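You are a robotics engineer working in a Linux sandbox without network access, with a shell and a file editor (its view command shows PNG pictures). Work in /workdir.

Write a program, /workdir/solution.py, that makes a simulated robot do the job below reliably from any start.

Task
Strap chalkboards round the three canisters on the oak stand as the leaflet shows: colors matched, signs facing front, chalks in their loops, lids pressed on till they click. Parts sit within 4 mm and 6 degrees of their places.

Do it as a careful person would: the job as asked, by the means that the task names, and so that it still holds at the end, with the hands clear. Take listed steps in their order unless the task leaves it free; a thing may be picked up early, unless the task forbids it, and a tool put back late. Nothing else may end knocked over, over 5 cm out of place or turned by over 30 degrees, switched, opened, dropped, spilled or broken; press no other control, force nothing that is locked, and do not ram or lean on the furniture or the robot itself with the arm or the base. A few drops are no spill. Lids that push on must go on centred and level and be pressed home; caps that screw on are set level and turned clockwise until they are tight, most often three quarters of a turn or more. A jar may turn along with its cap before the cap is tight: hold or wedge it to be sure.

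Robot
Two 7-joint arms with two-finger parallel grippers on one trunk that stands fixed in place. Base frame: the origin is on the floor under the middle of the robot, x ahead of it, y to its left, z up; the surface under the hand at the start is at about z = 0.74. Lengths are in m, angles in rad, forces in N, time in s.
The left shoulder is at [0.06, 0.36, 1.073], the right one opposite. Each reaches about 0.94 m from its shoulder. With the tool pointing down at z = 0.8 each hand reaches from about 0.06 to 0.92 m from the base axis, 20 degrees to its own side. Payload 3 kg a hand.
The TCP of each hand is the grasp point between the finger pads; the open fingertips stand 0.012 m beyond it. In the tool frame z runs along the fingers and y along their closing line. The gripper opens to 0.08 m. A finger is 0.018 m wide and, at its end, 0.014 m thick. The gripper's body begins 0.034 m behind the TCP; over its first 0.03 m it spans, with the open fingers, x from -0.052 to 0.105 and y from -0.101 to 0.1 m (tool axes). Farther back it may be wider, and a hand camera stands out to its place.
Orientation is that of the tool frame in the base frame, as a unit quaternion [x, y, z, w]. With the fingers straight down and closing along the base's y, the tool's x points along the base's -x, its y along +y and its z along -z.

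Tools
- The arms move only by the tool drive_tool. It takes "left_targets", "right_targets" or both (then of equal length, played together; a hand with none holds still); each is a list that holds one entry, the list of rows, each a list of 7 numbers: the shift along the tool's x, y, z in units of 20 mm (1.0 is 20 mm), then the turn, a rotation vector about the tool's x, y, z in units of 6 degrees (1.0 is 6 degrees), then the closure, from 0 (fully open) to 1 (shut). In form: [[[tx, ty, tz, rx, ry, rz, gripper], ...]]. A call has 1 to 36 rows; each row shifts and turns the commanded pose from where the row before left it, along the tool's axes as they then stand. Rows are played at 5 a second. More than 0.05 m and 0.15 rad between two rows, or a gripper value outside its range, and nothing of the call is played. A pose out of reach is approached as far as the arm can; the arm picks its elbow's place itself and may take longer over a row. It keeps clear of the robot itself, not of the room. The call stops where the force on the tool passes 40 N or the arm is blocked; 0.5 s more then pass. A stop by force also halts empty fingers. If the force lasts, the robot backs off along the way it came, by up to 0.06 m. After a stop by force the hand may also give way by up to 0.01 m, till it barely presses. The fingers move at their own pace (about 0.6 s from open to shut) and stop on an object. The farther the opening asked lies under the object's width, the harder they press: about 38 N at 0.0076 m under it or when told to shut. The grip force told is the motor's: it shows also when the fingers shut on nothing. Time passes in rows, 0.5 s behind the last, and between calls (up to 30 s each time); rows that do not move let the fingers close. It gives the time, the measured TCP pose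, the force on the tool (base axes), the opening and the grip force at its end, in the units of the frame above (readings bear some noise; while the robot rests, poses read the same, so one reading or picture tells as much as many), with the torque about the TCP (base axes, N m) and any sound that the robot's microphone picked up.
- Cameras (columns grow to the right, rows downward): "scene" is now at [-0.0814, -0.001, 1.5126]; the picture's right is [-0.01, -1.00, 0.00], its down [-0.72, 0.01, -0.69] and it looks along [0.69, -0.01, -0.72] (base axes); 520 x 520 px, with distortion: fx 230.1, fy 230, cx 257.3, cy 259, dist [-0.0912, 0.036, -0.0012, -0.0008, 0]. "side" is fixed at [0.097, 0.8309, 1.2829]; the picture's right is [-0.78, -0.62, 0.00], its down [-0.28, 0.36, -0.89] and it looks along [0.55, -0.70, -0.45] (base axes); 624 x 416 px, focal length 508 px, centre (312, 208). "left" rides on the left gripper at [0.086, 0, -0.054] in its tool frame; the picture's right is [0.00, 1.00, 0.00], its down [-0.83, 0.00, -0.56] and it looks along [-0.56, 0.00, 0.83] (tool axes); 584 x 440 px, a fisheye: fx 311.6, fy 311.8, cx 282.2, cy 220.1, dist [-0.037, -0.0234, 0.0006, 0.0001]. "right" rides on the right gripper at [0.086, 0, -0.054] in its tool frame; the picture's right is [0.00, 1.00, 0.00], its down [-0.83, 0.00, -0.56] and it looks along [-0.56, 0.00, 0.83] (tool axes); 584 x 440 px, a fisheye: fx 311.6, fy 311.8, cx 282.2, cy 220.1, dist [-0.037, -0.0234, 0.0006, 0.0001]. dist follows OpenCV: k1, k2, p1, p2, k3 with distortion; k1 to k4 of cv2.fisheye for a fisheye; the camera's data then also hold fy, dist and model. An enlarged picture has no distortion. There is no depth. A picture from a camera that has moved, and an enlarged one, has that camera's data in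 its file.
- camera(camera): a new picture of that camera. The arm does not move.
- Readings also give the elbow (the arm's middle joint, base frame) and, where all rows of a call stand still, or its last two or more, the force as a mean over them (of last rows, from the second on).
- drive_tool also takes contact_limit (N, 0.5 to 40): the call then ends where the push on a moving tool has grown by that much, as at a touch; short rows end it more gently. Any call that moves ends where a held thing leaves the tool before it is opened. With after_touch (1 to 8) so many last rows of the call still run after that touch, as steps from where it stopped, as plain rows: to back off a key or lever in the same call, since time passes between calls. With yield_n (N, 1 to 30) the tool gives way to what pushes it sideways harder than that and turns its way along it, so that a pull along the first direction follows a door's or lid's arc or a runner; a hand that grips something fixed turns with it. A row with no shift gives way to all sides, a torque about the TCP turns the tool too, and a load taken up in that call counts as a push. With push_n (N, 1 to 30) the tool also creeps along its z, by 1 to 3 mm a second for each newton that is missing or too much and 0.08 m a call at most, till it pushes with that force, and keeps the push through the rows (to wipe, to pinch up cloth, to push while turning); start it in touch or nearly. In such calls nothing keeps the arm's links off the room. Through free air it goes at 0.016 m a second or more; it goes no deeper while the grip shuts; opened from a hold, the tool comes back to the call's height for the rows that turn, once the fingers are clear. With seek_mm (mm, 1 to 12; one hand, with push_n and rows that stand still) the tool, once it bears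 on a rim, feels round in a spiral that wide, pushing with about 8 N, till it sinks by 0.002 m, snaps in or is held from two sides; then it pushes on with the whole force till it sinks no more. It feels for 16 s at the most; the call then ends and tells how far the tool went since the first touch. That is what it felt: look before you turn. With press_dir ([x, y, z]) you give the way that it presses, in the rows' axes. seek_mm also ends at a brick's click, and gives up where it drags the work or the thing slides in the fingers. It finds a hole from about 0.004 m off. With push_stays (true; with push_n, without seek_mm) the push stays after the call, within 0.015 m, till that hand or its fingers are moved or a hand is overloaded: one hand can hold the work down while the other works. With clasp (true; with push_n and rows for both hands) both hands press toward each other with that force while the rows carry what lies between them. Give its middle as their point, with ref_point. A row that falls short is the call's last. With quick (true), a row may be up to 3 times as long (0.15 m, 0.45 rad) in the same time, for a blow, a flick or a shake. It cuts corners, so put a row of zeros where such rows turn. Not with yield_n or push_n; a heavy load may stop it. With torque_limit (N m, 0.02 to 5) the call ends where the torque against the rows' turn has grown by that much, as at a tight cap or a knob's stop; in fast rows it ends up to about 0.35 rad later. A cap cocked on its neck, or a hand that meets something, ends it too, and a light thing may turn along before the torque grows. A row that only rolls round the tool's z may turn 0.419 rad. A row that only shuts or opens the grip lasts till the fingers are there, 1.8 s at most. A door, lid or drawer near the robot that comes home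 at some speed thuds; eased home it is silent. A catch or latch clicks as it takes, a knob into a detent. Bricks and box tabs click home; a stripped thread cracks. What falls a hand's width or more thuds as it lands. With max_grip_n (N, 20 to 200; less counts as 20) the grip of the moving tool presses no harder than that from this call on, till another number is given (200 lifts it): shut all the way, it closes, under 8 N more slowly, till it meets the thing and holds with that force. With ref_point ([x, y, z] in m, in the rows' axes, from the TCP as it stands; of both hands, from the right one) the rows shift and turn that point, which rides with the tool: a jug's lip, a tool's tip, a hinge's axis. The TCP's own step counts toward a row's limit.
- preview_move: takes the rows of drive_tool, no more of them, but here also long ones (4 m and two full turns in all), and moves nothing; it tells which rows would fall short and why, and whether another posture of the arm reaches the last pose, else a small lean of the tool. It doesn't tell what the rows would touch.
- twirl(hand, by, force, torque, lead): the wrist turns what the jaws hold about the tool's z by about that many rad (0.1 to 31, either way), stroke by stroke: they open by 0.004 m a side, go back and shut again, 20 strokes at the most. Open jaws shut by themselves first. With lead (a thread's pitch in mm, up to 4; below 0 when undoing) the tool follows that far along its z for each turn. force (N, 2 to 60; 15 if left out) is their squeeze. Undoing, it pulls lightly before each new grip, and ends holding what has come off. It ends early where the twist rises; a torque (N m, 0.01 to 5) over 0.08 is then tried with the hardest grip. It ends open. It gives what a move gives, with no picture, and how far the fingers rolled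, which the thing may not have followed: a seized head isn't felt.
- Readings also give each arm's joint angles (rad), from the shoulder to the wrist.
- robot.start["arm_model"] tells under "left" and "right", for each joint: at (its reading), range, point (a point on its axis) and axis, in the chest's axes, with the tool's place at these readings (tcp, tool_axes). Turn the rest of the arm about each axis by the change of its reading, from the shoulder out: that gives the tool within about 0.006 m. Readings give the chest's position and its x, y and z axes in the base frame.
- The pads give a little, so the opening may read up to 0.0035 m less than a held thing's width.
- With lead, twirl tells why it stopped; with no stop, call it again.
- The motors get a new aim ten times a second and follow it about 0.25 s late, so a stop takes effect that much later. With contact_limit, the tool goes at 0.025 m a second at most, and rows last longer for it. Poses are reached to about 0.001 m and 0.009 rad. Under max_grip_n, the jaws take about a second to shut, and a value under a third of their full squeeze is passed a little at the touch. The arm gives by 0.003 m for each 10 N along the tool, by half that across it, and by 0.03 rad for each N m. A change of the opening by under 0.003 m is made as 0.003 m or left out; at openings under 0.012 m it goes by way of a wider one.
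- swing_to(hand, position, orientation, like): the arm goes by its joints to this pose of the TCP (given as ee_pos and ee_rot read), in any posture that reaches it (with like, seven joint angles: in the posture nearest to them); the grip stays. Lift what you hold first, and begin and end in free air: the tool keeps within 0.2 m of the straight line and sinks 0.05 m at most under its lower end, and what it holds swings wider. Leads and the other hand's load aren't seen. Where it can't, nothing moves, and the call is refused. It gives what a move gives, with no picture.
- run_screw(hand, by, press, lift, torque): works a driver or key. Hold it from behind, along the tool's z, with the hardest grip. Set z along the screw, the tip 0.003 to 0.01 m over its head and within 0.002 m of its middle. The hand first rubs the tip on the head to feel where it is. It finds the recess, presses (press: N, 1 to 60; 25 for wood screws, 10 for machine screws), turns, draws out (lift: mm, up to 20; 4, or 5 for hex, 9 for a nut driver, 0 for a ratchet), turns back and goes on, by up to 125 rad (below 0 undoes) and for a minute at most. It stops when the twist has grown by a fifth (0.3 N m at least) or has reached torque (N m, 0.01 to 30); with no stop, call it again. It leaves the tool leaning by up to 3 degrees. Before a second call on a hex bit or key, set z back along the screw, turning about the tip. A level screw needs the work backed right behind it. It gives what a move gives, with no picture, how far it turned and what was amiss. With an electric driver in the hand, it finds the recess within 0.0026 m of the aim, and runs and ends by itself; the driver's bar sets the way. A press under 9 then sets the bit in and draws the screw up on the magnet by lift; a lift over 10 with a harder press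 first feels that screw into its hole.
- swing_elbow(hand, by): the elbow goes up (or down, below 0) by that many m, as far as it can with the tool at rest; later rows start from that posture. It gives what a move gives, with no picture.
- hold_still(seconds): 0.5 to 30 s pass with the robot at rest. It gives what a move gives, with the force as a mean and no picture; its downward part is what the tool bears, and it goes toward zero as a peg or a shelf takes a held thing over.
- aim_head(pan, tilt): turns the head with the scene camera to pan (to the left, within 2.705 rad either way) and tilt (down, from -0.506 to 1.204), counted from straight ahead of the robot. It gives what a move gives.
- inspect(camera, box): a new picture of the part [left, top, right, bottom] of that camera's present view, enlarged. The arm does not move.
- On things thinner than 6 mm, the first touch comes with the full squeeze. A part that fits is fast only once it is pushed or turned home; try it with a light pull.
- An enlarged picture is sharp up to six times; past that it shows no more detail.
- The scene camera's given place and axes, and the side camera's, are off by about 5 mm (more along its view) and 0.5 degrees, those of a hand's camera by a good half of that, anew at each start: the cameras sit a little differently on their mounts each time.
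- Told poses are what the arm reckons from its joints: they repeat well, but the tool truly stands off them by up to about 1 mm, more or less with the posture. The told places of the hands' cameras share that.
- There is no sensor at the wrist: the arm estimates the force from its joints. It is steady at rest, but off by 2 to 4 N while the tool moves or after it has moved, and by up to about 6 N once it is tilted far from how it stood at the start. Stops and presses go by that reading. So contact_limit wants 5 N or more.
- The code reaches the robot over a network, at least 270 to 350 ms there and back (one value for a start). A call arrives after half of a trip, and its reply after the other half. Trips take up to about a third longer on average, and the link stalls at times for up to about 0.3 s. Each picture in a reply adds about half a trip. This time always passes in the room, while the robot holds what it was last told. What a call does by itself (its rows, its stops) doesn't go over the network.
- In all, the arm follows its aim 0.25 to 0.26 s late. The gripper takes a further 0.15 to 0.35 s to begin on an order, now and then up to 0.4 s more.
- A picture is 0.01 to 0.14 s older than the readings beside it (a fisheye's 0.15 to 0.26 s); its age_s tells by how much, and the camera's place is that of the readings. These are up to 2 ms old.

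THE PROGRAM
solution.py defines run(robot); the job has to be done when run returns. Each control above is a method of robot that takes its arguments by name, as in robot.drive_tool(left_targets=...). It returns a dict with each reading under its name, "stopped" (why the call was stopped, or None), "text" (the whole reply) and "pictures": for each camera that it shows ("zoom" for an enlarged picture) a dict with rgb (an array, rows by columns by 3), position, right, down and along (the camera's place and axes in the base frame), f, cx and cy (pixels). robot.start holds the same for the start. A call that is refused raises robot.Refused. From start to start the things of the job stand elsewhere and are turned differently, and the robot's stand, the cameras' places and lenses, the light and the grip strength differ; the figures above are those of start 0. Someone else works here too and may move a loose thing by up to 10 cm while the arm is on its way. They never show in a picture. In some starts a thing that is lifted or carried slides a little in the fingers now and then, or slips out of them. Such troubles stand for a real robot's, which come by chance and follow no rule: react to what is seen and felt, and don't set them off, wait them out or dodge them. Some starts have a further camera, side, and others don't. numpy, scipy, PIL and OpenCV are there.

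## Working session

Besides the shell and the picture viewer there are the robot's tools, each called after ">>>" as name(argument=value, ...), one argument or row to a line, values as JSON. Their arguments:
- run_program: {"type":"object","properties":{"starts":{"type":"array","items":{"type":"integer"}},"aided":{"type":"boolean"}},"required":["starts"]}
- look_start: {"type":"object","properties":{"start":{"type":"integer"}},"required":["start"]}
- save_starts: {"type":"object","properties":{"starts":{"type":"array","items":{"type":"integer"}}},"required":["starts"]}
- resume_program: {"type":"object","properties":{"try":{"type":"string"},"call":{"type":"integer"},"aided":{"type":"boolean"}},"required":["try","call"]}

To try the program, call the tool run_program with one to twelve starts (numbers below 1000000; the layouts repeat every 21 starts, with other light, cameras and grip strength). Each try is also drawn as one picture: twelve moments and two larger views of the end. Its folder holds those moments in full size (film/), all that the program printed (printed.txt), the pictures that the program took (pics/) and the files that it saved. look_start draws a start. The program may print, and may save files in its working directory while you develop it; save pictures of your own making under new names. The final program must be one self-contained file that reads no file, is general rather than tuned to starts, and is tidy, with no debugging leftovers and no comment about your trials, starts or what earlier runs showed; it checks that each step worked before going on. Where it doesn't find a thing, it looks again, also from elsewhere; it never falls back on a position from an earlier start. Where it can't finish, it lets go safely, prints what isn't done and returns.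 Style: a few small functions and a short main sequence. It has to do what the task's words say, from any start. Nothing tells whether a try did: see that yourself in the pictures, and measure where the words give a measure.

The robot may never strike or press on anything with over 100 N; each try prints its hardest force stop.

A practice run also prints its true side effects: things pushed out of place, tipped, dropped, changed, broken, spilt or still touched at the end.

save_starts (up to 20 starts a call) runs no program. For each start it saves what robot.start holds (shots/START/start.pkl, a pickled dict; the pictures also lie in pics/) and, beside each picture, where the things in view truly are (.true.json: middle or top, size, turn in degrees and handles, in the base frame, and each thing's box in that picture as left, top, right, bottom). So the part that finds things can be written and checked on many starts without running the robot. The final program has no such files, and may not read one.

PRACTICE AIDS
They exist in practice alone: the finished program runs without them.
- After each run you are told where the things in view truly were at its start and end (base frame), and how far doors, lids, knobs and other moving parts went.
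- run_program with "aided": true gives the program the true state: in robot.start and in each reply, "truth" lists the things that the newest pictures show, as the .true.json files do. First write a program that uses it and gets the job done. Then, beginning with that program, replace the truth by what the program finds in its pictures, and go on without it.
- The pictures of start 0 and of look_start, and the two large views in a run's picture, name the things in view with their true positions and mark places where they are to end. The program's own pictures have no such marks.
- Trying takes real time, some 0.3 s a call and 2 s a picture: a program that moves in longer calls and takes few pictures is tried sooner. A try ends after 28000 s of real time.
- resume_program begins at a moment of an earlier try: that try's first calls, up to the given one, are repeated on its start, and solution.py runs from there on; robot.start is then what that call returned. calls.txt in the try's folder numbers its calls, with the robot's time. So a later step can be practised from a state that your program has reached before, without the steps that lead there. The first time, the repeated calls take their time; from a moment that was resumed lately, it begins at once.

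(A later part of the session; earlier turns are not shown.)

View /workdir/runs/021_start64/film.png

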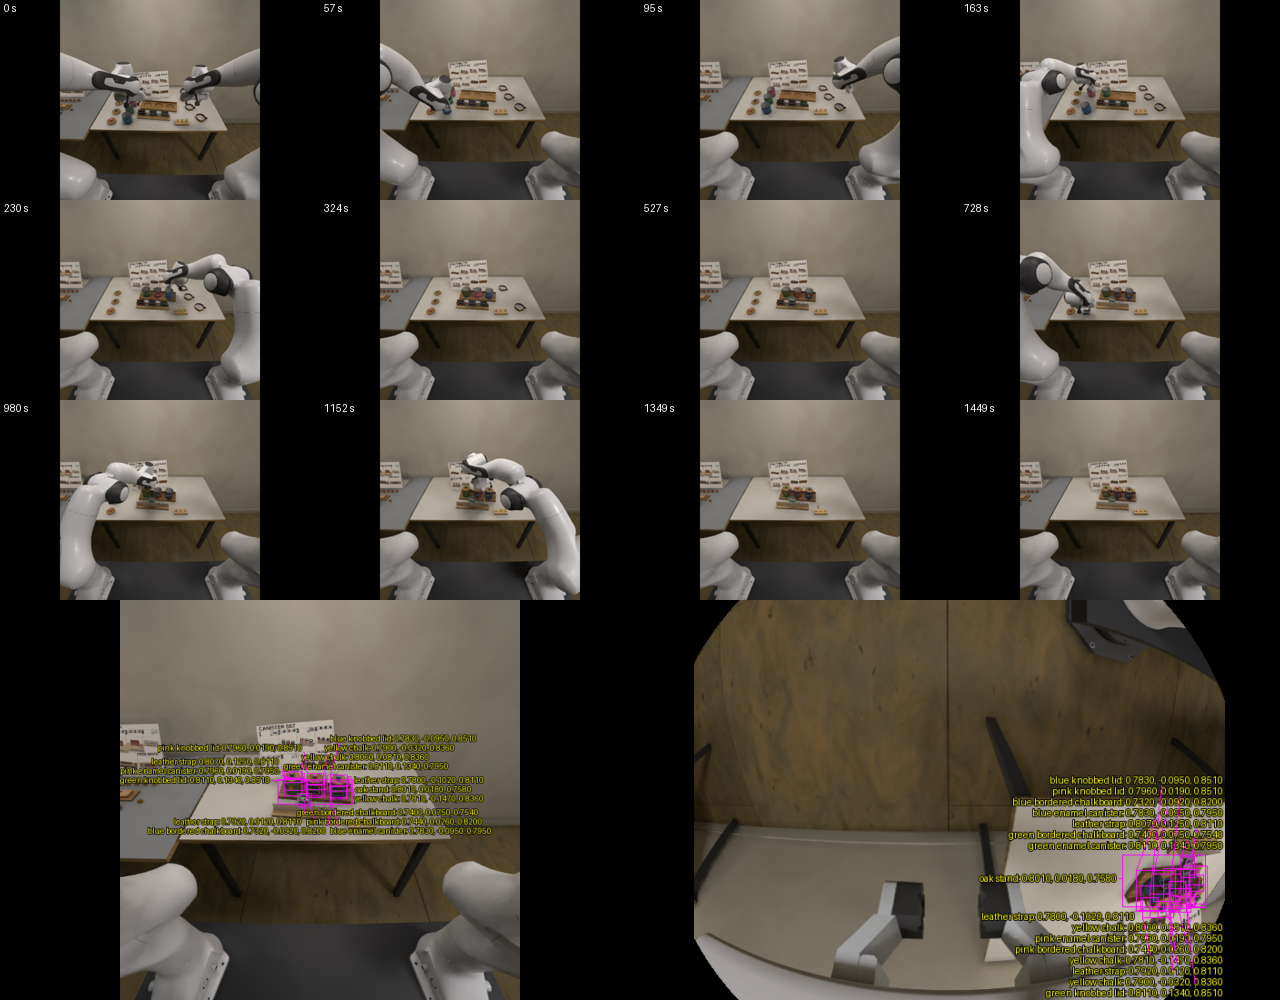

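```bash
cd /workdir; python3 dev/sum.py runs/019_start* runs/021_start* | grep -v "^  "; grep -h "LOWER True" runs/019_start*/log.txt | awk '{print $(NF-2)}' | tr -d ']' | sort -n | awk '{a[NR]=$1} END{print a[1],a[int(NR*.1)],a[int(NR*.5)],a[int(NR*.9)],a[int(NR*.97)],a[NR]}'
```

```text
019_start40 worst 1.5 16 seen; car 2.0/0/0 stp 2.3/1/0 chd 1.3/1/3 chk 2.5/0/0 lid 2.0/0/0
019_start41 worst 1.2 16 seen; car 1.0/0/0 stp 2.3/0/0 chd 1.7/0/3 chk 2.1/0/0 lid 1.0/0/0
019_start42 worst 3.3 16 seen; car 1.6/0/0 stp 2.2/1/0 chd 2.8/1/3 chk 3.0/0/0 lid 1.6/0/0
019_start43 worst 1.0 16 seen; car 1.3/0/0 stp 2.3/1/0 chd 1.2/1/3 chk 2.5/0/0 lid 1.3/0/0
019_start44 worst 2.2 16 seen; car 1.6/0/0 stp 2.6/0/0 chd 3.1/0/3 chk 1.9/0/0 lid 1.6/0/0
019_start45 worst 1.3 16 seen; car 2.1/0/0 stp 2.8/2/0 chd 3.5/2/3 chk 3.8/0/0 lid 2.1/0/0
019_start46 worst 1.4 16 seen; car 1.1/0/0 stp 2.1/2/0 chd 1.7/2/3 chk 1.7/0/0 lid 1.1/0/0
019_start47 worst 1.8 16 seen; car 2.2/0/0 stp 3.3/1/0 chd 3.4/1/3 chk 2.2/0/0 lid 2.2/0/0
019_start48 worst 1.4 16 seen; car 2.0/0/0 stp 3.1/1/0 chd 2.9/1/3 chk 3.8/0/0 lid 2.0/0/0
019_start49 worst 1.8 16 seen; car 1.3/0/0 stp 1.3/2/0 chd 2.5/2/3 chk 2.5/0/0 lid 1.3/0/0
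019_start50 worst 1.9 16 seen; car 1.9/0/0 stp 2.2/1/0 chd 1.6/1/3 chk 2.2/0/0 lid 1.9/0/0
019_start51 worst 1.5 16 seen; car 1.4/0/0 stp 2.0/1/0 chd 3.2/1/3 chk 128.9/0/90 lid 1.4/0/0
021_start64 worst 3.0 16 seen; car 1.7/0/0 stp 3.6/3/0 chd 94.6/3/63 chk 4.9/0/0 lid 1.7/0/0
021_start70 worst 0.9 16 seen; car 1.9/0/0 stp 2.2/1/0 chd 2.5/1/3 chk 2.4/0/180 lid 1.9/0/0
021_start72 worst 1.3 16 seen; car 2.1/0/0 stp 2.6/1/0 chd 77.7/2/49 chk 158.1/0/100 lid 2.1/0/0
021_start79 worst 1.6 16 seen; car 2.0/0/0 stp 2.1/2/0 chd 2.3/0/3 chk 840.6/0/90 lid 2.0/0/0
-2.64 -1.52 0.16 1.33 1.67 2.53
```

```bash
cd /workdir; ls src dev; wc -l src/*
```

```text
dev:
ba.py
ba1.py
ba2.py
ba3.py
ba4.py
ba5.py
build.sh
col.py
debug.py
dimmodels.py
dims.py
drop.py
drops.py
drops2.py
e1.py
e2.py
e3.py
e4.py
ev.sh
falltest.py
flat
flatplan.py
heads.py
headtest.py
hosttest.py
layouts.py
leaf.py
lib.py
lying.pkl
lyingplan.py
mk.sh
mounts.pkl
off.py
plantest.py
sheet.py
show.py
slips.sh
solution_run011_debug.py
solution_run012_debug.py
solution_run020_final.py
src_ctx5
src_run014
src_run019
sub.py
sum.py
top.sh
yaws.py

src:
1_model.py
2_vision.py
3_arm.py
4_plan.py
5_find.py
6_job.py
  319 src/1_model.py
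  210 src/2_vision.py
  124 src/3_arm.py
  159 src/4_plan.py
  320 src/5_find.py
  257 src/6_job.py
 1389 total
```

```bash
cd /workdir; cat src/1_model.py src/2_vision.py
```

```text
"""Puts the canister set together as its leaflet shows.

Lengths are in mm, angles in degrees, and poses are 4x4 matrices. Every part is
modelled by boxes and cylinders; the same models serve to find the parts in
pictures, to measure them in the hand and to keep the hands off them. A part's
own frame has z up, -y toward the front of the finished set and x to its right.
"""
import re
from collections import namedtuple
from itertools import groupby, islice, product

import cv2
import numpy as np
from scipy.spatial import KDTree
from scipy.spatial.transform import Rotation

GREEN, PINK, BLUE, WOOD, BIRCH, LEATHER, BRASS, YELLOW, BLACK, PALE, OTHER = range(11)
COLOUR_NAMES = {GREEN: "green", PINK: "pink", BLUE: "blue"}


# ---------------------------------------------------------------- poses

def shift(x=0.0, y=0.0, z=0.0):
    pose = np.eye(4)
    pose[:3, 3] = x, y, z
    return pose


def turn(x=0.0, y=0.0, z=0.0):
    pose = np.eye(4)
    pose[:3, :3] = Rotation.from_rotvec([x, y, z], degrees=True).as_matrix()
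    return pose


def from_step(step):
    return shift(*step[:3]) @ turn(*step[3:])


def to_step(pose):
    """A pose as six numbers: its shift and its rotation vector."""
    return np.r_[pose[:3, 3], Rotation.from_matrix(pose[:3, :3]).as_rotvec(degrees=True)]


def carry(pose, points):
    return points @ pose[:3, :3].T + pose[:3, 3]


def unit(vectors):
    return vectors / (np.linalg.norm(vectors, axis=-1, keepdims=True) + 1e-12)


def bearing(vector):
    return np.degrees(np.arctan2(vector[1], vector[0]))


def slant(pose):
    """How far a pose's z is from upright."""
    return np.degrees(np.arccos(np.clip(pose[2, 2], -1, 1)))


def distance(a, b):
    return np.linalg.norm(a[:3, 3] - b[:3, 3])


inverse = np.linalg.inv


# ---------------------------------------------------------------- solids

Solid = namedtuple("Solid", "low high colour axis hole")


def box(x, y, z, colour=OTHER, hole=False):
    low, high = np.sort([x, y, z]).T.astype(float)
    return Solid(low, high, colour, None, hole)


def cylinder(radius, z, colour=OTHER, x=0, y=0, hole=False):
    return box((x - radius, x + radius), (y - radius, y + radius), z, colour, hole)._replace(axis=2)


def grown(solids, margin):
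    """The solids made larger by a margin, their holes reaching up to the new top."""
    return [s._replace(high=s.high + [0, 0, margin]) if s.hole else s._replace(low=s.low - margin, high=s.high + margin)
            for s in solids]


def crossing(solid, origin, rays):
    """How far along each ray it enters and leaves each axis's bounds of a solid. Origins and rays are columns."""
    start, half = origin - (solid.low + solid.high)[:, None] / 2, (solid.high - solid.low)[:, None] / 2
    middle, reach = -start / rays, half / np.abs(rays)
    if solid.axis is not None:
        across = [0, 3 - solid.axis]
        start, way = start[across], rays[across]
        square = (way * way).sum(0)
        middle[across] = -(start * way).sum(0) / square
        spare = middle[0] ** 2 - ((start * start).sum(0) - half[0] ** 2) / square
        reach[across] = np.where(spare > 0, np.sqrt(np.abs(spare)), -1e6)
    return middle - reach, middle + reach


def cast(solids, origin, rays):
    """The depth, colour and face axis of what each ray meets first."""
    origin, rays = np.atleast_2d(origin).T.copy(), np.where(np.abs(rays) < 1e-7, 1e-7, rays).T.copy()
    holes = [(s.colour, *crossing(s, origin, rays)) for s in solids if s.hole]
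    holes = [(lining, near.max(0), far.min(0), far.argmin(0)) for lining, near, far in holes]
    depth, colours, faces = (np.full(rays.shape[1], start) for start in (np.inf, OTHER, 0))
    for solid in (s for s in solids if not s.hole):
        near, far = crossing(solid, origin, rays)
        enter, leave, colour = near.max(0), far.min(0), solid.colour
        face = np.where(near[0] == enter, 0, 2 - (near[1] == enter))
        for lining, start, end, wall in holes:
            within = (start - 1e-6 <= enter) & (enter < end)
            enter, face = np.where(within, end, enter), np.where(within, wall, face)
            colour = np.where(within, lining, colour)
        hit = (enter < leave - 1e-6) & (leave > 0) & (enter < depth)
        depth, colours, faces = np.where(hit, enter, depth), np.where(hit, colour, colours), np.where(hit, face, faces)
    return depth, colours, faces


def contours(solid, eye, spacing):
    """Points and tangents along a solid's edges and along its silhouette."""
    middle, half = (solid.low + solid.high) / 2, (solid.high - solid.low) / 2
    axes, lines = np.eye(3), []
    if solid.axis is None:
        for a, b, c, i, j in [(a, (a + 1) % 3, (a + 2) % 3, i, j) for a, i, j in product(range(3), (-1, 1), (-1, 1))]:
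            lines.append((middle + i * half[b] * axes[b] + j * half[c] * axes[c], a))
    else:
        axis, radius = axes[solid.axis], half[0]
        toward = (eye - middle) * (1 - axis)
        u, v = unit(toward), unit(np.cross(axis, toward))
        angles = np.linspace(0, 2 * np.pi, int(6.3 * radius / spacing) + 6, endpoint=False)[:, None]
        ring, tangents = np.cos(angles) * u + np.sin(angles) * v, np.cos(angles) * v - np.sin(angles) * u
        for end in (-1, 1):
            yield middle + end * half * axis + radius * ring, tangents
        cosine = radius / max(np.linalg.norm(toward), radius)
        lines = [(middle + radius * (cosine * u + side * np.sqrt(1 - cosine ** 2) * v), solid.axis) for side in (-1, 1)]
    for centre, a in lines:
        count = int(2 * half[a] / spacing + 0.6)
        along = np.linspace(-half[a], half[a], 2 * count + 1)[1::2, None]
        yield centre + along * axes[a], np.tile(axes[a], (count, 1))


def visible_edges(solids, eye, pixel, spacing, support=()):
    """The edge points seen from the eye, the directions across them and the colours on their two sides."""
    points, tangents = map(np.concatenate, zip(*(c for s in solids for c in contours(s, eye, spacing))))
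    sight = points - eye
    across = unit(np.cross(sight, tangents))
    offsets = np.array([-0.01, 0.01, -1.5 * pixel, 1.5 * pixel])[:, None, None]
    rays = unit(sight + offsets * across).reshape(-1, 3)
    depth, colour, face = (a.reshape(4, -1) for a in cast([*solids, *support], eye, rays))
    behind = depth[:2] - np.linalg.norm(sight, axis=1)
    seam = (colour[0] == colour[1]) & (face[0] == face[1]) & (behind.max(0) < 1.2)
    keep = (np.abs(behind.min(0)) < 1.2) & ~seam & (colour[:2] == colour[2:]).all(0)
    return points[keep], across[keep], colour[:2, keep].T


# ---------------------------------------------------------------- the parts

POCKETS = {GREEN: -116, PINK: 0, BLUE: 116}
BOARD_SCALES = {GREEN: 1.0, BLUE: 1.04, PINK: 1.076}
# One stroke of each board's lettering, to tell which way is up.
STROKES = {GREEN: box((-17, -11), (-2, -1.9), (7.6, 10), PALE), PINK: box((16.4, 18), (-2, -1.9), (-1.5, 2.5), PALE),
           BLUE: box((-21.3, -19.1), (-2, -1.9), (0, 6), PALE)}


def stand_solids(_):
    return [box((-186, 186), (-60, 60), (0, 18), WOOD), box((-186, 186), (52.3, 60), (18, 35.5), WOOD),
            *(cylinder(41.4, (10, 18), WOOD, x, -4, hole=True) for x in POCKETS.values())]


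def canister_solids(colour):
    return [cylinder(39.95, (0.7, 86.5), colour), cylinder(44, (51, 51.4), colour), cylinder(39.7, (86.5, 89.5), BLACK),
            cylinder(37.1, (87.9, 89.5), BLACK, hole=True), cylinder(37.1, (3.3, 87.9), PALE, hole=True)]


def strap_solids(_):
    return [cylinder(44.2, (1.1, 18), LEATHER), cylinder(8.4, (0.4, 18), LEATHER, 52.6),
            box((-11.05, 11.05), (-52.6, -42.8), (0.2, 18.1), BRASS),
            cylinder(41, (0, 18), LEATHER, hole=True), cylinder(6.4, (2, 18), LEATHER, 52.6, hole=True),
            box((-8.3, 8.3), (-49.9, -46.05), (0, 18.1), BRASS, hole=True)]


def board_solids(colour):
    """The plate and the painted border are squares with round shoulders; the clip is on the back."""
    solids = [box((-6.5, 6.5), (1.8, 7.6), (0, 2.9), PALE), box((-6.5, 6.5), (6.5, 7.6), (-16.5, 0), PALE)]
    layers = [(29.4, 19.95, 11.8, (-1.8, 1.8), BLACK), (26.4, 16.5, 11.8, (-1.82, -1.8), colour),
              (23.3, 16.4, 8.9, (-1.84, -1.82), BLACK), (29.4, 19.95, 11.8, (1.8, 1.82), BIRCH)]
    for *sizes, y, paint in layers:
        side, corner, radius = np.multiply(sizes, BOARD_SCALES[colour])
        solids += [box((-x, x), y, (-z, z), paint) for x, z in ((side, corner), (corner, side))]
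        for x, z in product((-corner, corner), repeat=2):
            solids.append(box((x - radius, x + radius), y, (z - radius, z + radius), paint)._replace(axis=1))
    return solids


def lid_solids(colour):
    return [cylinder(35, (0, 7.1), WOOD), cylinder(40.4, (7.1, 14.3), WOOD), cylinder(11.9, (17, 35), colour)]


def chalk_solids(_):
    return [cylinder(5, (0, 61.4), YELLOW)]


def finger_solids(gap, travel=0):
    """The fingers at this gap, with the room that they sweep as it grows by travel."""
    inner, outer = gap / 2, (gap + travel) / 2
    return [solid for side in (-1, 1) for solid in (
        box((-9, 9), (side * inner, side * (outer + 13)), (-8, 12)),
        box((-10, 10), (side * (inner + 2), side * (outer + 24)), (-34, -8)))]


PALM = [box((-22, 22), (-101, 101), (-110, -35))]
FITTINGS = [box((-53, -22), (-17, 17), (-83, -45)), box((72, 106), (-14, 14), (-85, -48)), box((22, 72), (-7, 7), (-105, -68)),
            box((-42, 42), (-60, 60), (-150, -110))]
RACK = [box((-58, 58), (2.5, 4.5), (-60, -1)), box((-58, 58), (-32, 38), (-60, -40))]
HOLDER = [box((-24, 24), (-24, 24), (-5, 20))]
TABLE = [box((-2000, 2000), (-2000, 2000), (-40, 0))]
DOWN = turn(y=180)

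Grasp = namedtuple("Grasp", "cost pose width above")


def pinches(point, width, headings, cost=0, back=(0, 0), leans=(0, 10, 18, 26, 34, 42), above=np.eye(4)):
    """Grasps from above at a point of a part, all given in the frame above. A hand that leans about its closing line
    reaches farther; it then holds a little higher and farther back, to keep the fingers' corners clear."""
    return [Grasp(cost + (lean / 15) ** 2, above @ shift(*np.add(point, min(abs(lean) / 7, 4) * np.array([*back, 0.75])))
                  @ turn(z=heading) @ DOWN @ turn(y=lean), width, above)
            for heading in headings for lean in sorted({*leans, *np.negative(leans)})]


def strap_grasps():
    """By the buckle or the loop, best with the camera over the ring; by the band only to move it on the table."""
    by_band = [grasp._replace(pose=turn(z=spot) @ grasp.pose) for spot in (30, 60, 90, 120, 150, 225, -30, -60)
               for grasp in pinches((0, 42.6, 14.5), 3.3, (0, 180), 4, leans=(0, 18, 32))]
    return [*pinches((0, -53, 14.5), 22.3, [-90], 0, (0, -1)), *pinches((0, -53, 14.5), 22.3, [90], 8, (0, -1)),
            *pinches((54.5, 0, 14.5), 16.8, [0], 1.5, (1, 0)), *pinches((54.5, 0, 14.5), 16.8, [180], 9, (1, 0)), *by_band]


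def flat_pinches(point, width, heading, above):
    """Grasps for a part that lies flat. The first is square to it, with the camera on the side that heading gives."""
    return sorted(pinches(point, width, (heading, heading + 180), 8, leans=(0, 14, 28), above=above), key=lambda g: g.cost)


BY_EDGES = [grasp for quarter, depth in product(range(0, 360, 90), (7.5, 10))
            for grasp in flat_pinches((0, -20.5, depth), 66, 90, turn(y=quarter) @ turn(x=90))]
BY_CLIP = flat_pinches((0, 7, 14.6), 13.5, -90, turn(x=-90)) + flat_pinches((0, 7, 14.6), 19.5, 0, turn(x=-90))
BY_SIDES = flat_pinches((-20, 0, 8.2), 10, 180, turn(y=90)) + flat_pinches((-30.7, 0, 8.2), 61.4, 90, turn(y=90))

# core, size: height and radius of the patch with the part's telling colour. grain: the step of a search.
# turns: the ways it may face, as seen from the camera; a round part has only one. entry: how deep it is slid
# into its place, and drop: how far it then sinks by itself. hover: where it is held, off that place, to be
# measured. height, support: how high over the table and on what it waits. offers: the grasps by which it is
# lifted from lying flat and held out to the other hand.
Kind = namedtuple("Kind", "name solids colour core size grain turns grasps entry hover height support drop offers",
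                  defaults=(0, (), 0, ()))
STAND = Kind("stand", stand_solids, WOOD, 18, 50, 12, range(0, 360, 5),
             pinches((0, 56, 31), 8, (0, 180), leans=(0, 12)), 0, (0, 0, 25))
CANISTER = Kind("canister", canister_solids, None, 50, 55, 4, [0], pinches((0, 38.5, 82), 3, (0, 180)), 8, (0, 0, 30))
STRAP = Kind("strap", strap_solids, LEATHER, 9, 55, 4, range(0, 360, 10), strap_grasps(), 38, (0, 0, 58))
BOARD = Kind("chalkboard", board_solids, None, 0, 32, 3, range(-140, -39, 10),
             pinches((0, 0, 32), 3.6, (0, 180)) + BY_EDGES + BY_CLIP, 12, (0, -7, 40), 60, RACK, 4, (BY_EDGES[0], BY_CLIP[0]))
LID = Kind("lid", lid_solids, None, 27, 10, 4, [0], pinches((0, 0, 30), 24, [0]), 7, (25, 0, 35))
CHALK = Kind("chalk", chalk_solids, YELLOW, 45, 8, 2, [0],
             pinches((0, 0, 57), 10, [0]) + BY_SIDES, 16, (0, 0, 38), 5, HOLDER, 0, BY_SIDES[:1])


class Part:
    """A part of the set. Its place is the pose seat in the frame of its host, and once placed it moves with that.
    taken_from is where it first stood, and left_at where a hand last had it, as long as it isn't sure to be there."""

    def __init__(self, kind, colour=None, host=None, seat=None):
        self.kind, self.host, self.seat = kind, host, seat
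        self.solids = kind.solids(colour)
        self.colour = colour if kind.colour is None else kind.colour
        self.name = f"{kind.name} ({COLOUR_NAMES[colour]})" if host else kind.name
        self.round = len(kind.turns) == 1
        self.symmetries = [turn(z=spin) for spin in (range(0, 360, 15) if self.round else [0])]
        if kind is CHALK:
            self.symmetries += [shift(z=self.solids[0].high[2]) @ turn(x=180) @ spin for spin in self.symmetries]
        self.local, self.taken_from, self.left_at = None, None, None
        self.inserted, self.placed, self.failures = False, False, []
        self.outline = np.concatenate([points for solid in self.solids for points, _ in contours(solid, np.ones(3), 4)])
        corners = np.array([corner for solid in self.solids for corner in solid[:2]])
        self.middle, self.radius = (corners.min(0) + corners.max(0)) / 2, np.sort(np.ptp(corners, axis=0))[1:].mean() * 0.6

    def base(self):
        return self.host.pose if self.placed and self.host else np.eye(4)

    @property
    def pose(self):
        return None if self.local is None or self.base() is None else self.base() @ self.local

    @pose.setter
    def pose(self, pose):
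        self.local = None if pose is None else inverse(self.base()) @ pose

    def mark(self, placed):
        pose, self.placed = self.pose, placed
        self.pose = pose

    def resting(self, attitude):
        """The pose in this attitude with the part's middle over the origin and its lowest point level with that."""
        return shift(*-carry(attitude, self.middle)[:2], -carry(attitude, self.outline)[:, 2].min()) @ attitude

    def error(self):
        """The part's pose as seen from its place."""
        return inverse(self.host.pose @ self.seat) @ self.pose


def canister_set():
    """All parts, in the order of the leaflet."""
    stand = Part(STAND)
    canisters = {c: Part(CANISTER, c, stand, shift(x, -4, 10)) for c, x in POCKETS.items()}
    straps = {c: Part(STRAP, c, canisters[c], shift(z=52)) for c in POCKETS}
    return [stand, *canisters.values(), *straps.values(),
            *(Part(BOARD, c, straps[c], shift(0, -55.2, 18.3)) for c in POCKETS),
            *(Part(LID, c, canisters[c], shift(z=83)) for c in POCKETS),
            *(Part(CHALK, c, straps[c], shift(52.6, 0, 2)) for c in POCKETS)]


# ---------------------------------------------------------------- pictures

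# Hue, saturation and brightness of each colour, with the table top taken as white.
COLOUR_RANGES = {GREEN: (100, 175, 0.2, 2, 0.08, 9), PINK: (-40, 4, 0.22, 2, 0.15, 9), BLUE: (190, 245, 0.25, 2, 0.08, 9),
                 WOOD: (27, 43, 0.28, 0.72, 0.2, 9), LEATHER: (6, 28, 0.3, 2, 0.05, 0.9), BRASS: (33, 56, 0.58, 2, 0.1, 9),
                 YELLOW: (45, 72, 0.2, 0.58, 0.4, 9), BLACK: (-99, 400, -1, 0.5, -1, 0.46), PALE: (-99, 400, -1, 0.2, 0.3, 9),
                 BIRCH: (22, 52, 0.11, 0.33, 0.25, 9)}


def palest(rgb):
    """The colour of a picture's greyest quarter, which is the table top where enough of that shows."""
    pixels = rgb[::6, ::6].reshape(-1, 3).astype(np.float32)
    greyness = pixels.min(1) / (pixels.max(1) + 20)
    return np.median(pixels[greyness >= np.quantile(greyness, 0.75)], 0)


def colour_maps(rgb, white):
    """For each colour, how well every pixel matches it, from 0 to 1."""
    light = np.clip(palest(rgb).mean() / white.mean(), 0.7, 1.3)
    channels = cv2.split(cv2.cvtColor(np.float32(rgb / (light * white)), cv2.COLOR_RGB2HSV))
    channels[0][channels[0] > 290] -= 360
    maps = np.ones((OTHER + 1, *rgb.shape[:2]), np.float32)
    for colour, limits in COLOUR_RANGES.items():
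        for channel, low, high, soft in zip(channels, limits[::2], limits[1::2], (6, 0.12, 0.12)):
            maps[colour] *= np.clip(np.minimum(channel - low, high - channel) / soft + 0.5, 0, 1)
    maps[OTHER] = 0
    return maps


def camera_pose(picture):
    pose = shift(*np.multiply(picture["position"], 1000))
    pose[:3, :3] = Rotation.from_matrix(np.c_[picture["right"], picture["down"], picture["along"]]).as_matrix()
    return pose


class View:
    """An enlarged picture, which has no distortion, the camera that took it and the solids in front of it."""

    def __init__(self, picture, camera, foreground=()):
        self.told, self.camera, self.foreground = camera_pose(picture), camera, list(foreground)
        self.focal, self.centre = picture["f"], np.array([picture["cx"], picture["cy"]])
        self.image = cv2.GaussianBlur(picture["rgb"].astype(np.float32), (0, 0), 1.0)
        self.colours = colour_maps(self.image, camera.white)

    @property
    def pose(self):
        return self.told @ self.camera.mount

    def project(self, points):
        seen = carry(inverse(self.pose), points)
        return self.centre + self.focal * seen[..., :2] / np.maximum(seen[..., 2:], 1)

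    def shows(self, points):
        pixels = self.project(points)
        return ((pixels > 4) & (pixels < np.subtract(self.image.shape[1::-1], 5))).all(-1)

    def pixel_size(self, point):
        return max(carry(inverse(self.pose), point)[2], 30) / self.focal

    def read(self, maps, colours, pixels):
        """The values of the given colours' maps at these pixels, 0 outside the picture."""
        x, y = np.moveaxis(np.rint(pixels).astype(int), -1, 0)
        column, row = np.clip(x, 0, maps.shape[2] - 1), np.clip(y, 0, maps.shape[1] - 1)
        return maps[colours, row, column] * ((x == column) & (y == row))


Edges = namedtuple("Edges", "points across colours")
BEST_VIEW = 1 / 0.05 ** 2  # the most weight that one picture gets, since the models are not exact


def hidden(points, eye, scene):
    """Which of the points the scene, a list of (solids, pose), hides from the eye."""
    blocked = np.zeros(len(points), bool)
    for solids, pose in scene:
        origin = carry(inverse(pose), eye)
        sight = carry(inverse(pose), points) - origin
        blocked |= cast(solids, origin, unit(sight))[0] < np.linalg.norm(sight, axis=1) - 2
    return blocked


def predict_edges(part, view, scene):
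    """The part's edges that the view should show, in the part's frame."""
    eye, pixel = view.pose[:3, 3], view.pixel_size(part.pose[:3, 3])
    points, across, colours = visible_edges(part.solids, carry(inverse(part.pose), eye), pixel, max(0.7, 3 * pixel))
    sides = carry(part.pose, np.concatenate([points - 3 * pixel * across, points + 3 * pixel * across]))
    keep = (view.shows(sides) & ~hidden(sides, eye, scene)).reshape(2, -1).all(0)
    return Edges(points[keep], across[keep], colours[keep])


def measure_edges(view, points, across, colours, reach):
    """Looks across each edge: how many pixels off the picture has it, how sharp it is and how well its colours fit."""
    pixels = view.project(points)
    normals = view.project(points + across * carry(inverse(view.pose), points)[:, 2:] / view.focal) - pixels
    steps = np.arange(-reach - 2, reach + 2.1, 0.5)
    path = (pixels[:, None] + steps[:, None] * normals[:, None]).astype(np.float32)
    profile = cv2.remap(view.image, path[..., 0], path[..., 1], cv2.INTER_CUBIC, borderMode=cv2.BORDER_REPLICATE)
    slope = np.linalg.norm(profile[:, 2:] - profile[:, :-2], axis=2)[:, 2:-2]
    before, here, after = slope[:, :-2], slope[:, 1:-1], slope[:, 2:]
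    first, second = (view.read(view.colours, colours[:, [side]], path) for side in (0, 1))
    first, second = (np.where(colours[:, [side]] == OTHER, 1 - other, own)
                     for side, own, other in ((0, first, second), (1, second, first)))
    match = np.sqrt((0.1 + first[:, :-8]) * (0.1 + second[:, 8:])) / 1.1
    merit = np.sqrt(here) * match * np.exp(-(steps[4:-4] / reach) ** 2) * ((here >= before) & (here >= after))
    best = np.arange(len(points)), merit.argmax(1)
    bend = np.minimum(before[best] - 2 * here[best] + after[best], -1e-6)
    offset = steps[4:-4][best[1]] + np.clip(0.25 * (before[best] - after[best]) / bend, -0.25, 0.25)
    return offset, np.clip((here[best] - 1.5) / 8, 0, 1) * (merit[best] > 0), match[best]


def leverage(frame, points, across):
    """How far edges move across themselves for each unit of a step made in this frame."""
    points, across = carry(inverse(frame), points), across @ frame[:3, :3]
    return np.c_[across, np.radians(np.cross(points, across))]


def fit(sightings, frame, slack, mount_slack=(0,) * 6, reach=8, by_colour=False):
    """Moves the parts, as one body, until their edges lie on those in the pictures.

    sightings lists (part, view, scene). slack holds the likely errors of the parts' pose in the given frame,
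    mount_slack those of the camera on its mount. Gives the share of the expected edges that the pictures confirm;
    by_colour makes the edges of the part's telling colour count as much as all the others.
    """
    stiffness, moved = 1 / np.maximum(np.r_[slack, mount_slack], 1e-4) ** 2, np.zeros(12)
    for index, span in enumerate((reach, reach, (reach + 3) // 2, 4, 3, 3)):
        if index % 3 == 0:
            predicted = [predict_edges(*sighting) for sighting in sightings]
        measured = []
        for (part, view, _), edges in zip(sightings, predicted):
            if len(edges.points) < 8:
                continue
            points, across = carry(part.pose, edges.points), edges.across @ part.pose[:3, :3].T
            offset, sharpness, match = measure_edges(view, points, across, edges.colours, span)
            scale = view.focal / carry(inverse(view.pose), points)[:, 2]
            rows = scale[:, None] * np.c_[leverage(frame, points, across), -leverage(view.pose, points, across)]
            weights = sharpness * np.sqrt(match) / 6
            found = (np.abs(offset) < np.maximum(0.45 * scale, 1.5)) & (sharpness > 0.1)
            measured.append((rows, offset, weights / max(weights @ scale ** 2 / BEST_VIEW, 1), found, match, edges.colours))
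        if not measured:
            return 0.0
        rows, errors, weights, found, match, colours = map(np.concatenate, zip(*measured))
        step = np.zeros(12)
        for tolerance in np.maximum(span * np.array([0.5, 0.3, 0.2, 0.2]), 0.7):
            weighted = rows.T * weights / (1 + ((errors - rows @ step) / tolerance) ** 2)
            step = np.linalg.solve(weighted @ rows + np.diag(stiffness), weighted @ errors - stiffness * moved)
        moved += step
        for part in {sighting[0] for sighting in sightings}:
            part.pose = frame @ from_step(step[:6]) @ inverse(frame) @ part.pose
        camera = sightings[0][1].camera
        camera.mount = camera.mount @ from_step(step[6:])
    outline = colours[:, 0] != colours[:, 1]
    share = (found * np.where(match > 0.5, 1, 0.5))[outline].sum() / max(outline.sum(), 30)
    telling = outline & (colours == part.colour).any(1)
    return np.sqrt(share * (found & (match > 0.5))[telling].sum() / max(telling.sum(), 1)) if by_colour else share


def balance(colours, few):
    """Weights for an average in which each colour counts about the same, unless it has only few samples."""
    weights = (colours != OTHER) / (np.bincount(colours)[colours] + few)
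    return weights / max(weights.sum(), 0.5)


def likeness(part, view, scene):
    """How well the picture has the colours that the part should show."""
    solids = [*part.solids, STROKES[part.colour]] if part.kind is BOARD else part.solids
    eye, spread = carry(inverse(part.pose), view.pose[:3, 3]), np.random.default_rng(0).uniform(0.15, 0.85, (120, 3))
    rays = unit(np.concatenate([s.low + spread * (s.high - s.low) for s in solids]) - eye)
    depth, colours, _ = cast(solids, eye, rays)
    points = carry(part.pose, eye + rays * np.minimum(depth, 1e4)[:, None])
    colours[~view.shows(points) | hidden(points, view.pose[:3, 3], scene)] = OTHER
    return view.read(view.colours, colours, view.project(points)) @ balance(colours, 30)


def coloured(view, colours, size, points):
    """Which of the points show one of these colours within size of them."""
    if not view.shows(points).any():
        return np.zeros(len(points), bool)
    width = int(2 * size / view.pixel_size(points[view.shows(points)].mean(0))) + 1
    patches = cv2.blur(view.colours[colours].max(0), (width, width))[None]
    return view.shows(points) & (view.read(patches, 0, view.project(points)) > 0.06)


def search(part, view, spots, attitudes, grain, support=()):
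    """Scores the part by the colours along its edges, at every spot and in every attitude, which is given in a frame
    on the spot whose x points away from the camera. Gives the best few poses with their scores."""
    if not len(spots):
        return []
    eye, pixel = view.pose[:3, 3], view.pixel_size(spots.mean(0))
    maps = np.array([cv2.blur(m, (int(grain / pixel) | 1,) * 2) for m in view.colours])
    away = unit((spots - eye) * [1, 1, 0])
    axes = np.stack([away, np.cross([0, 0, 1], away), np.tile([0, 0, 1], (len(spots), 1))], 1)
    typical_eye = np.median(np.einsum("sij,sj->si", axes, eye - spots), 0)
    scores = []
    for attitude in attitudes:
        points, across, colours = visible_edges(part.solids, carry(inverse(attitude), typical_eye), 0.1, grain, support)
        use = np.flatnonzero(colours[:, 0] != colours[:, 1])
        weight, use = len(use) / (len(use) + 20), use[::len(use) // 100 + 1]
        a, b = (view.project(spots[:, None] + carry(attitude, (points + side * grain / 2 * across)[use]) @ axes)
                for side in (-1, 1))
        contrast = [view.read(maps, colours[use, 0], a) - view.read(maps, colours[use, 0], b),
                    view.read(maps, colours[use, 1], b) - view.read(maps, colours[use, 1], a)]
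        scores.append(weight * np.hstack(contrast) @ balance(colours[use].T.ravel(), 4))
    scores, best = np.array(scores), []
    while len(best) < 6 and scores.max() > 0.06:
        k, i = np.unravel_index(scores.argmax(), scores.shape)
        best.append((scores[k, i], shift(*spots[i]) @ turn(z=bearing(away[i])) @ attitudes[k]))
        alike = [np.trace(attitude[:3, :3] @ attitudes[k][:3, :3].T) > -0.4 for attitude in attitudes]
        scores[np.ix_(alike, np.linalg.norm(spots - spots[i], axis=1) < 25)] = 0
    return best
```

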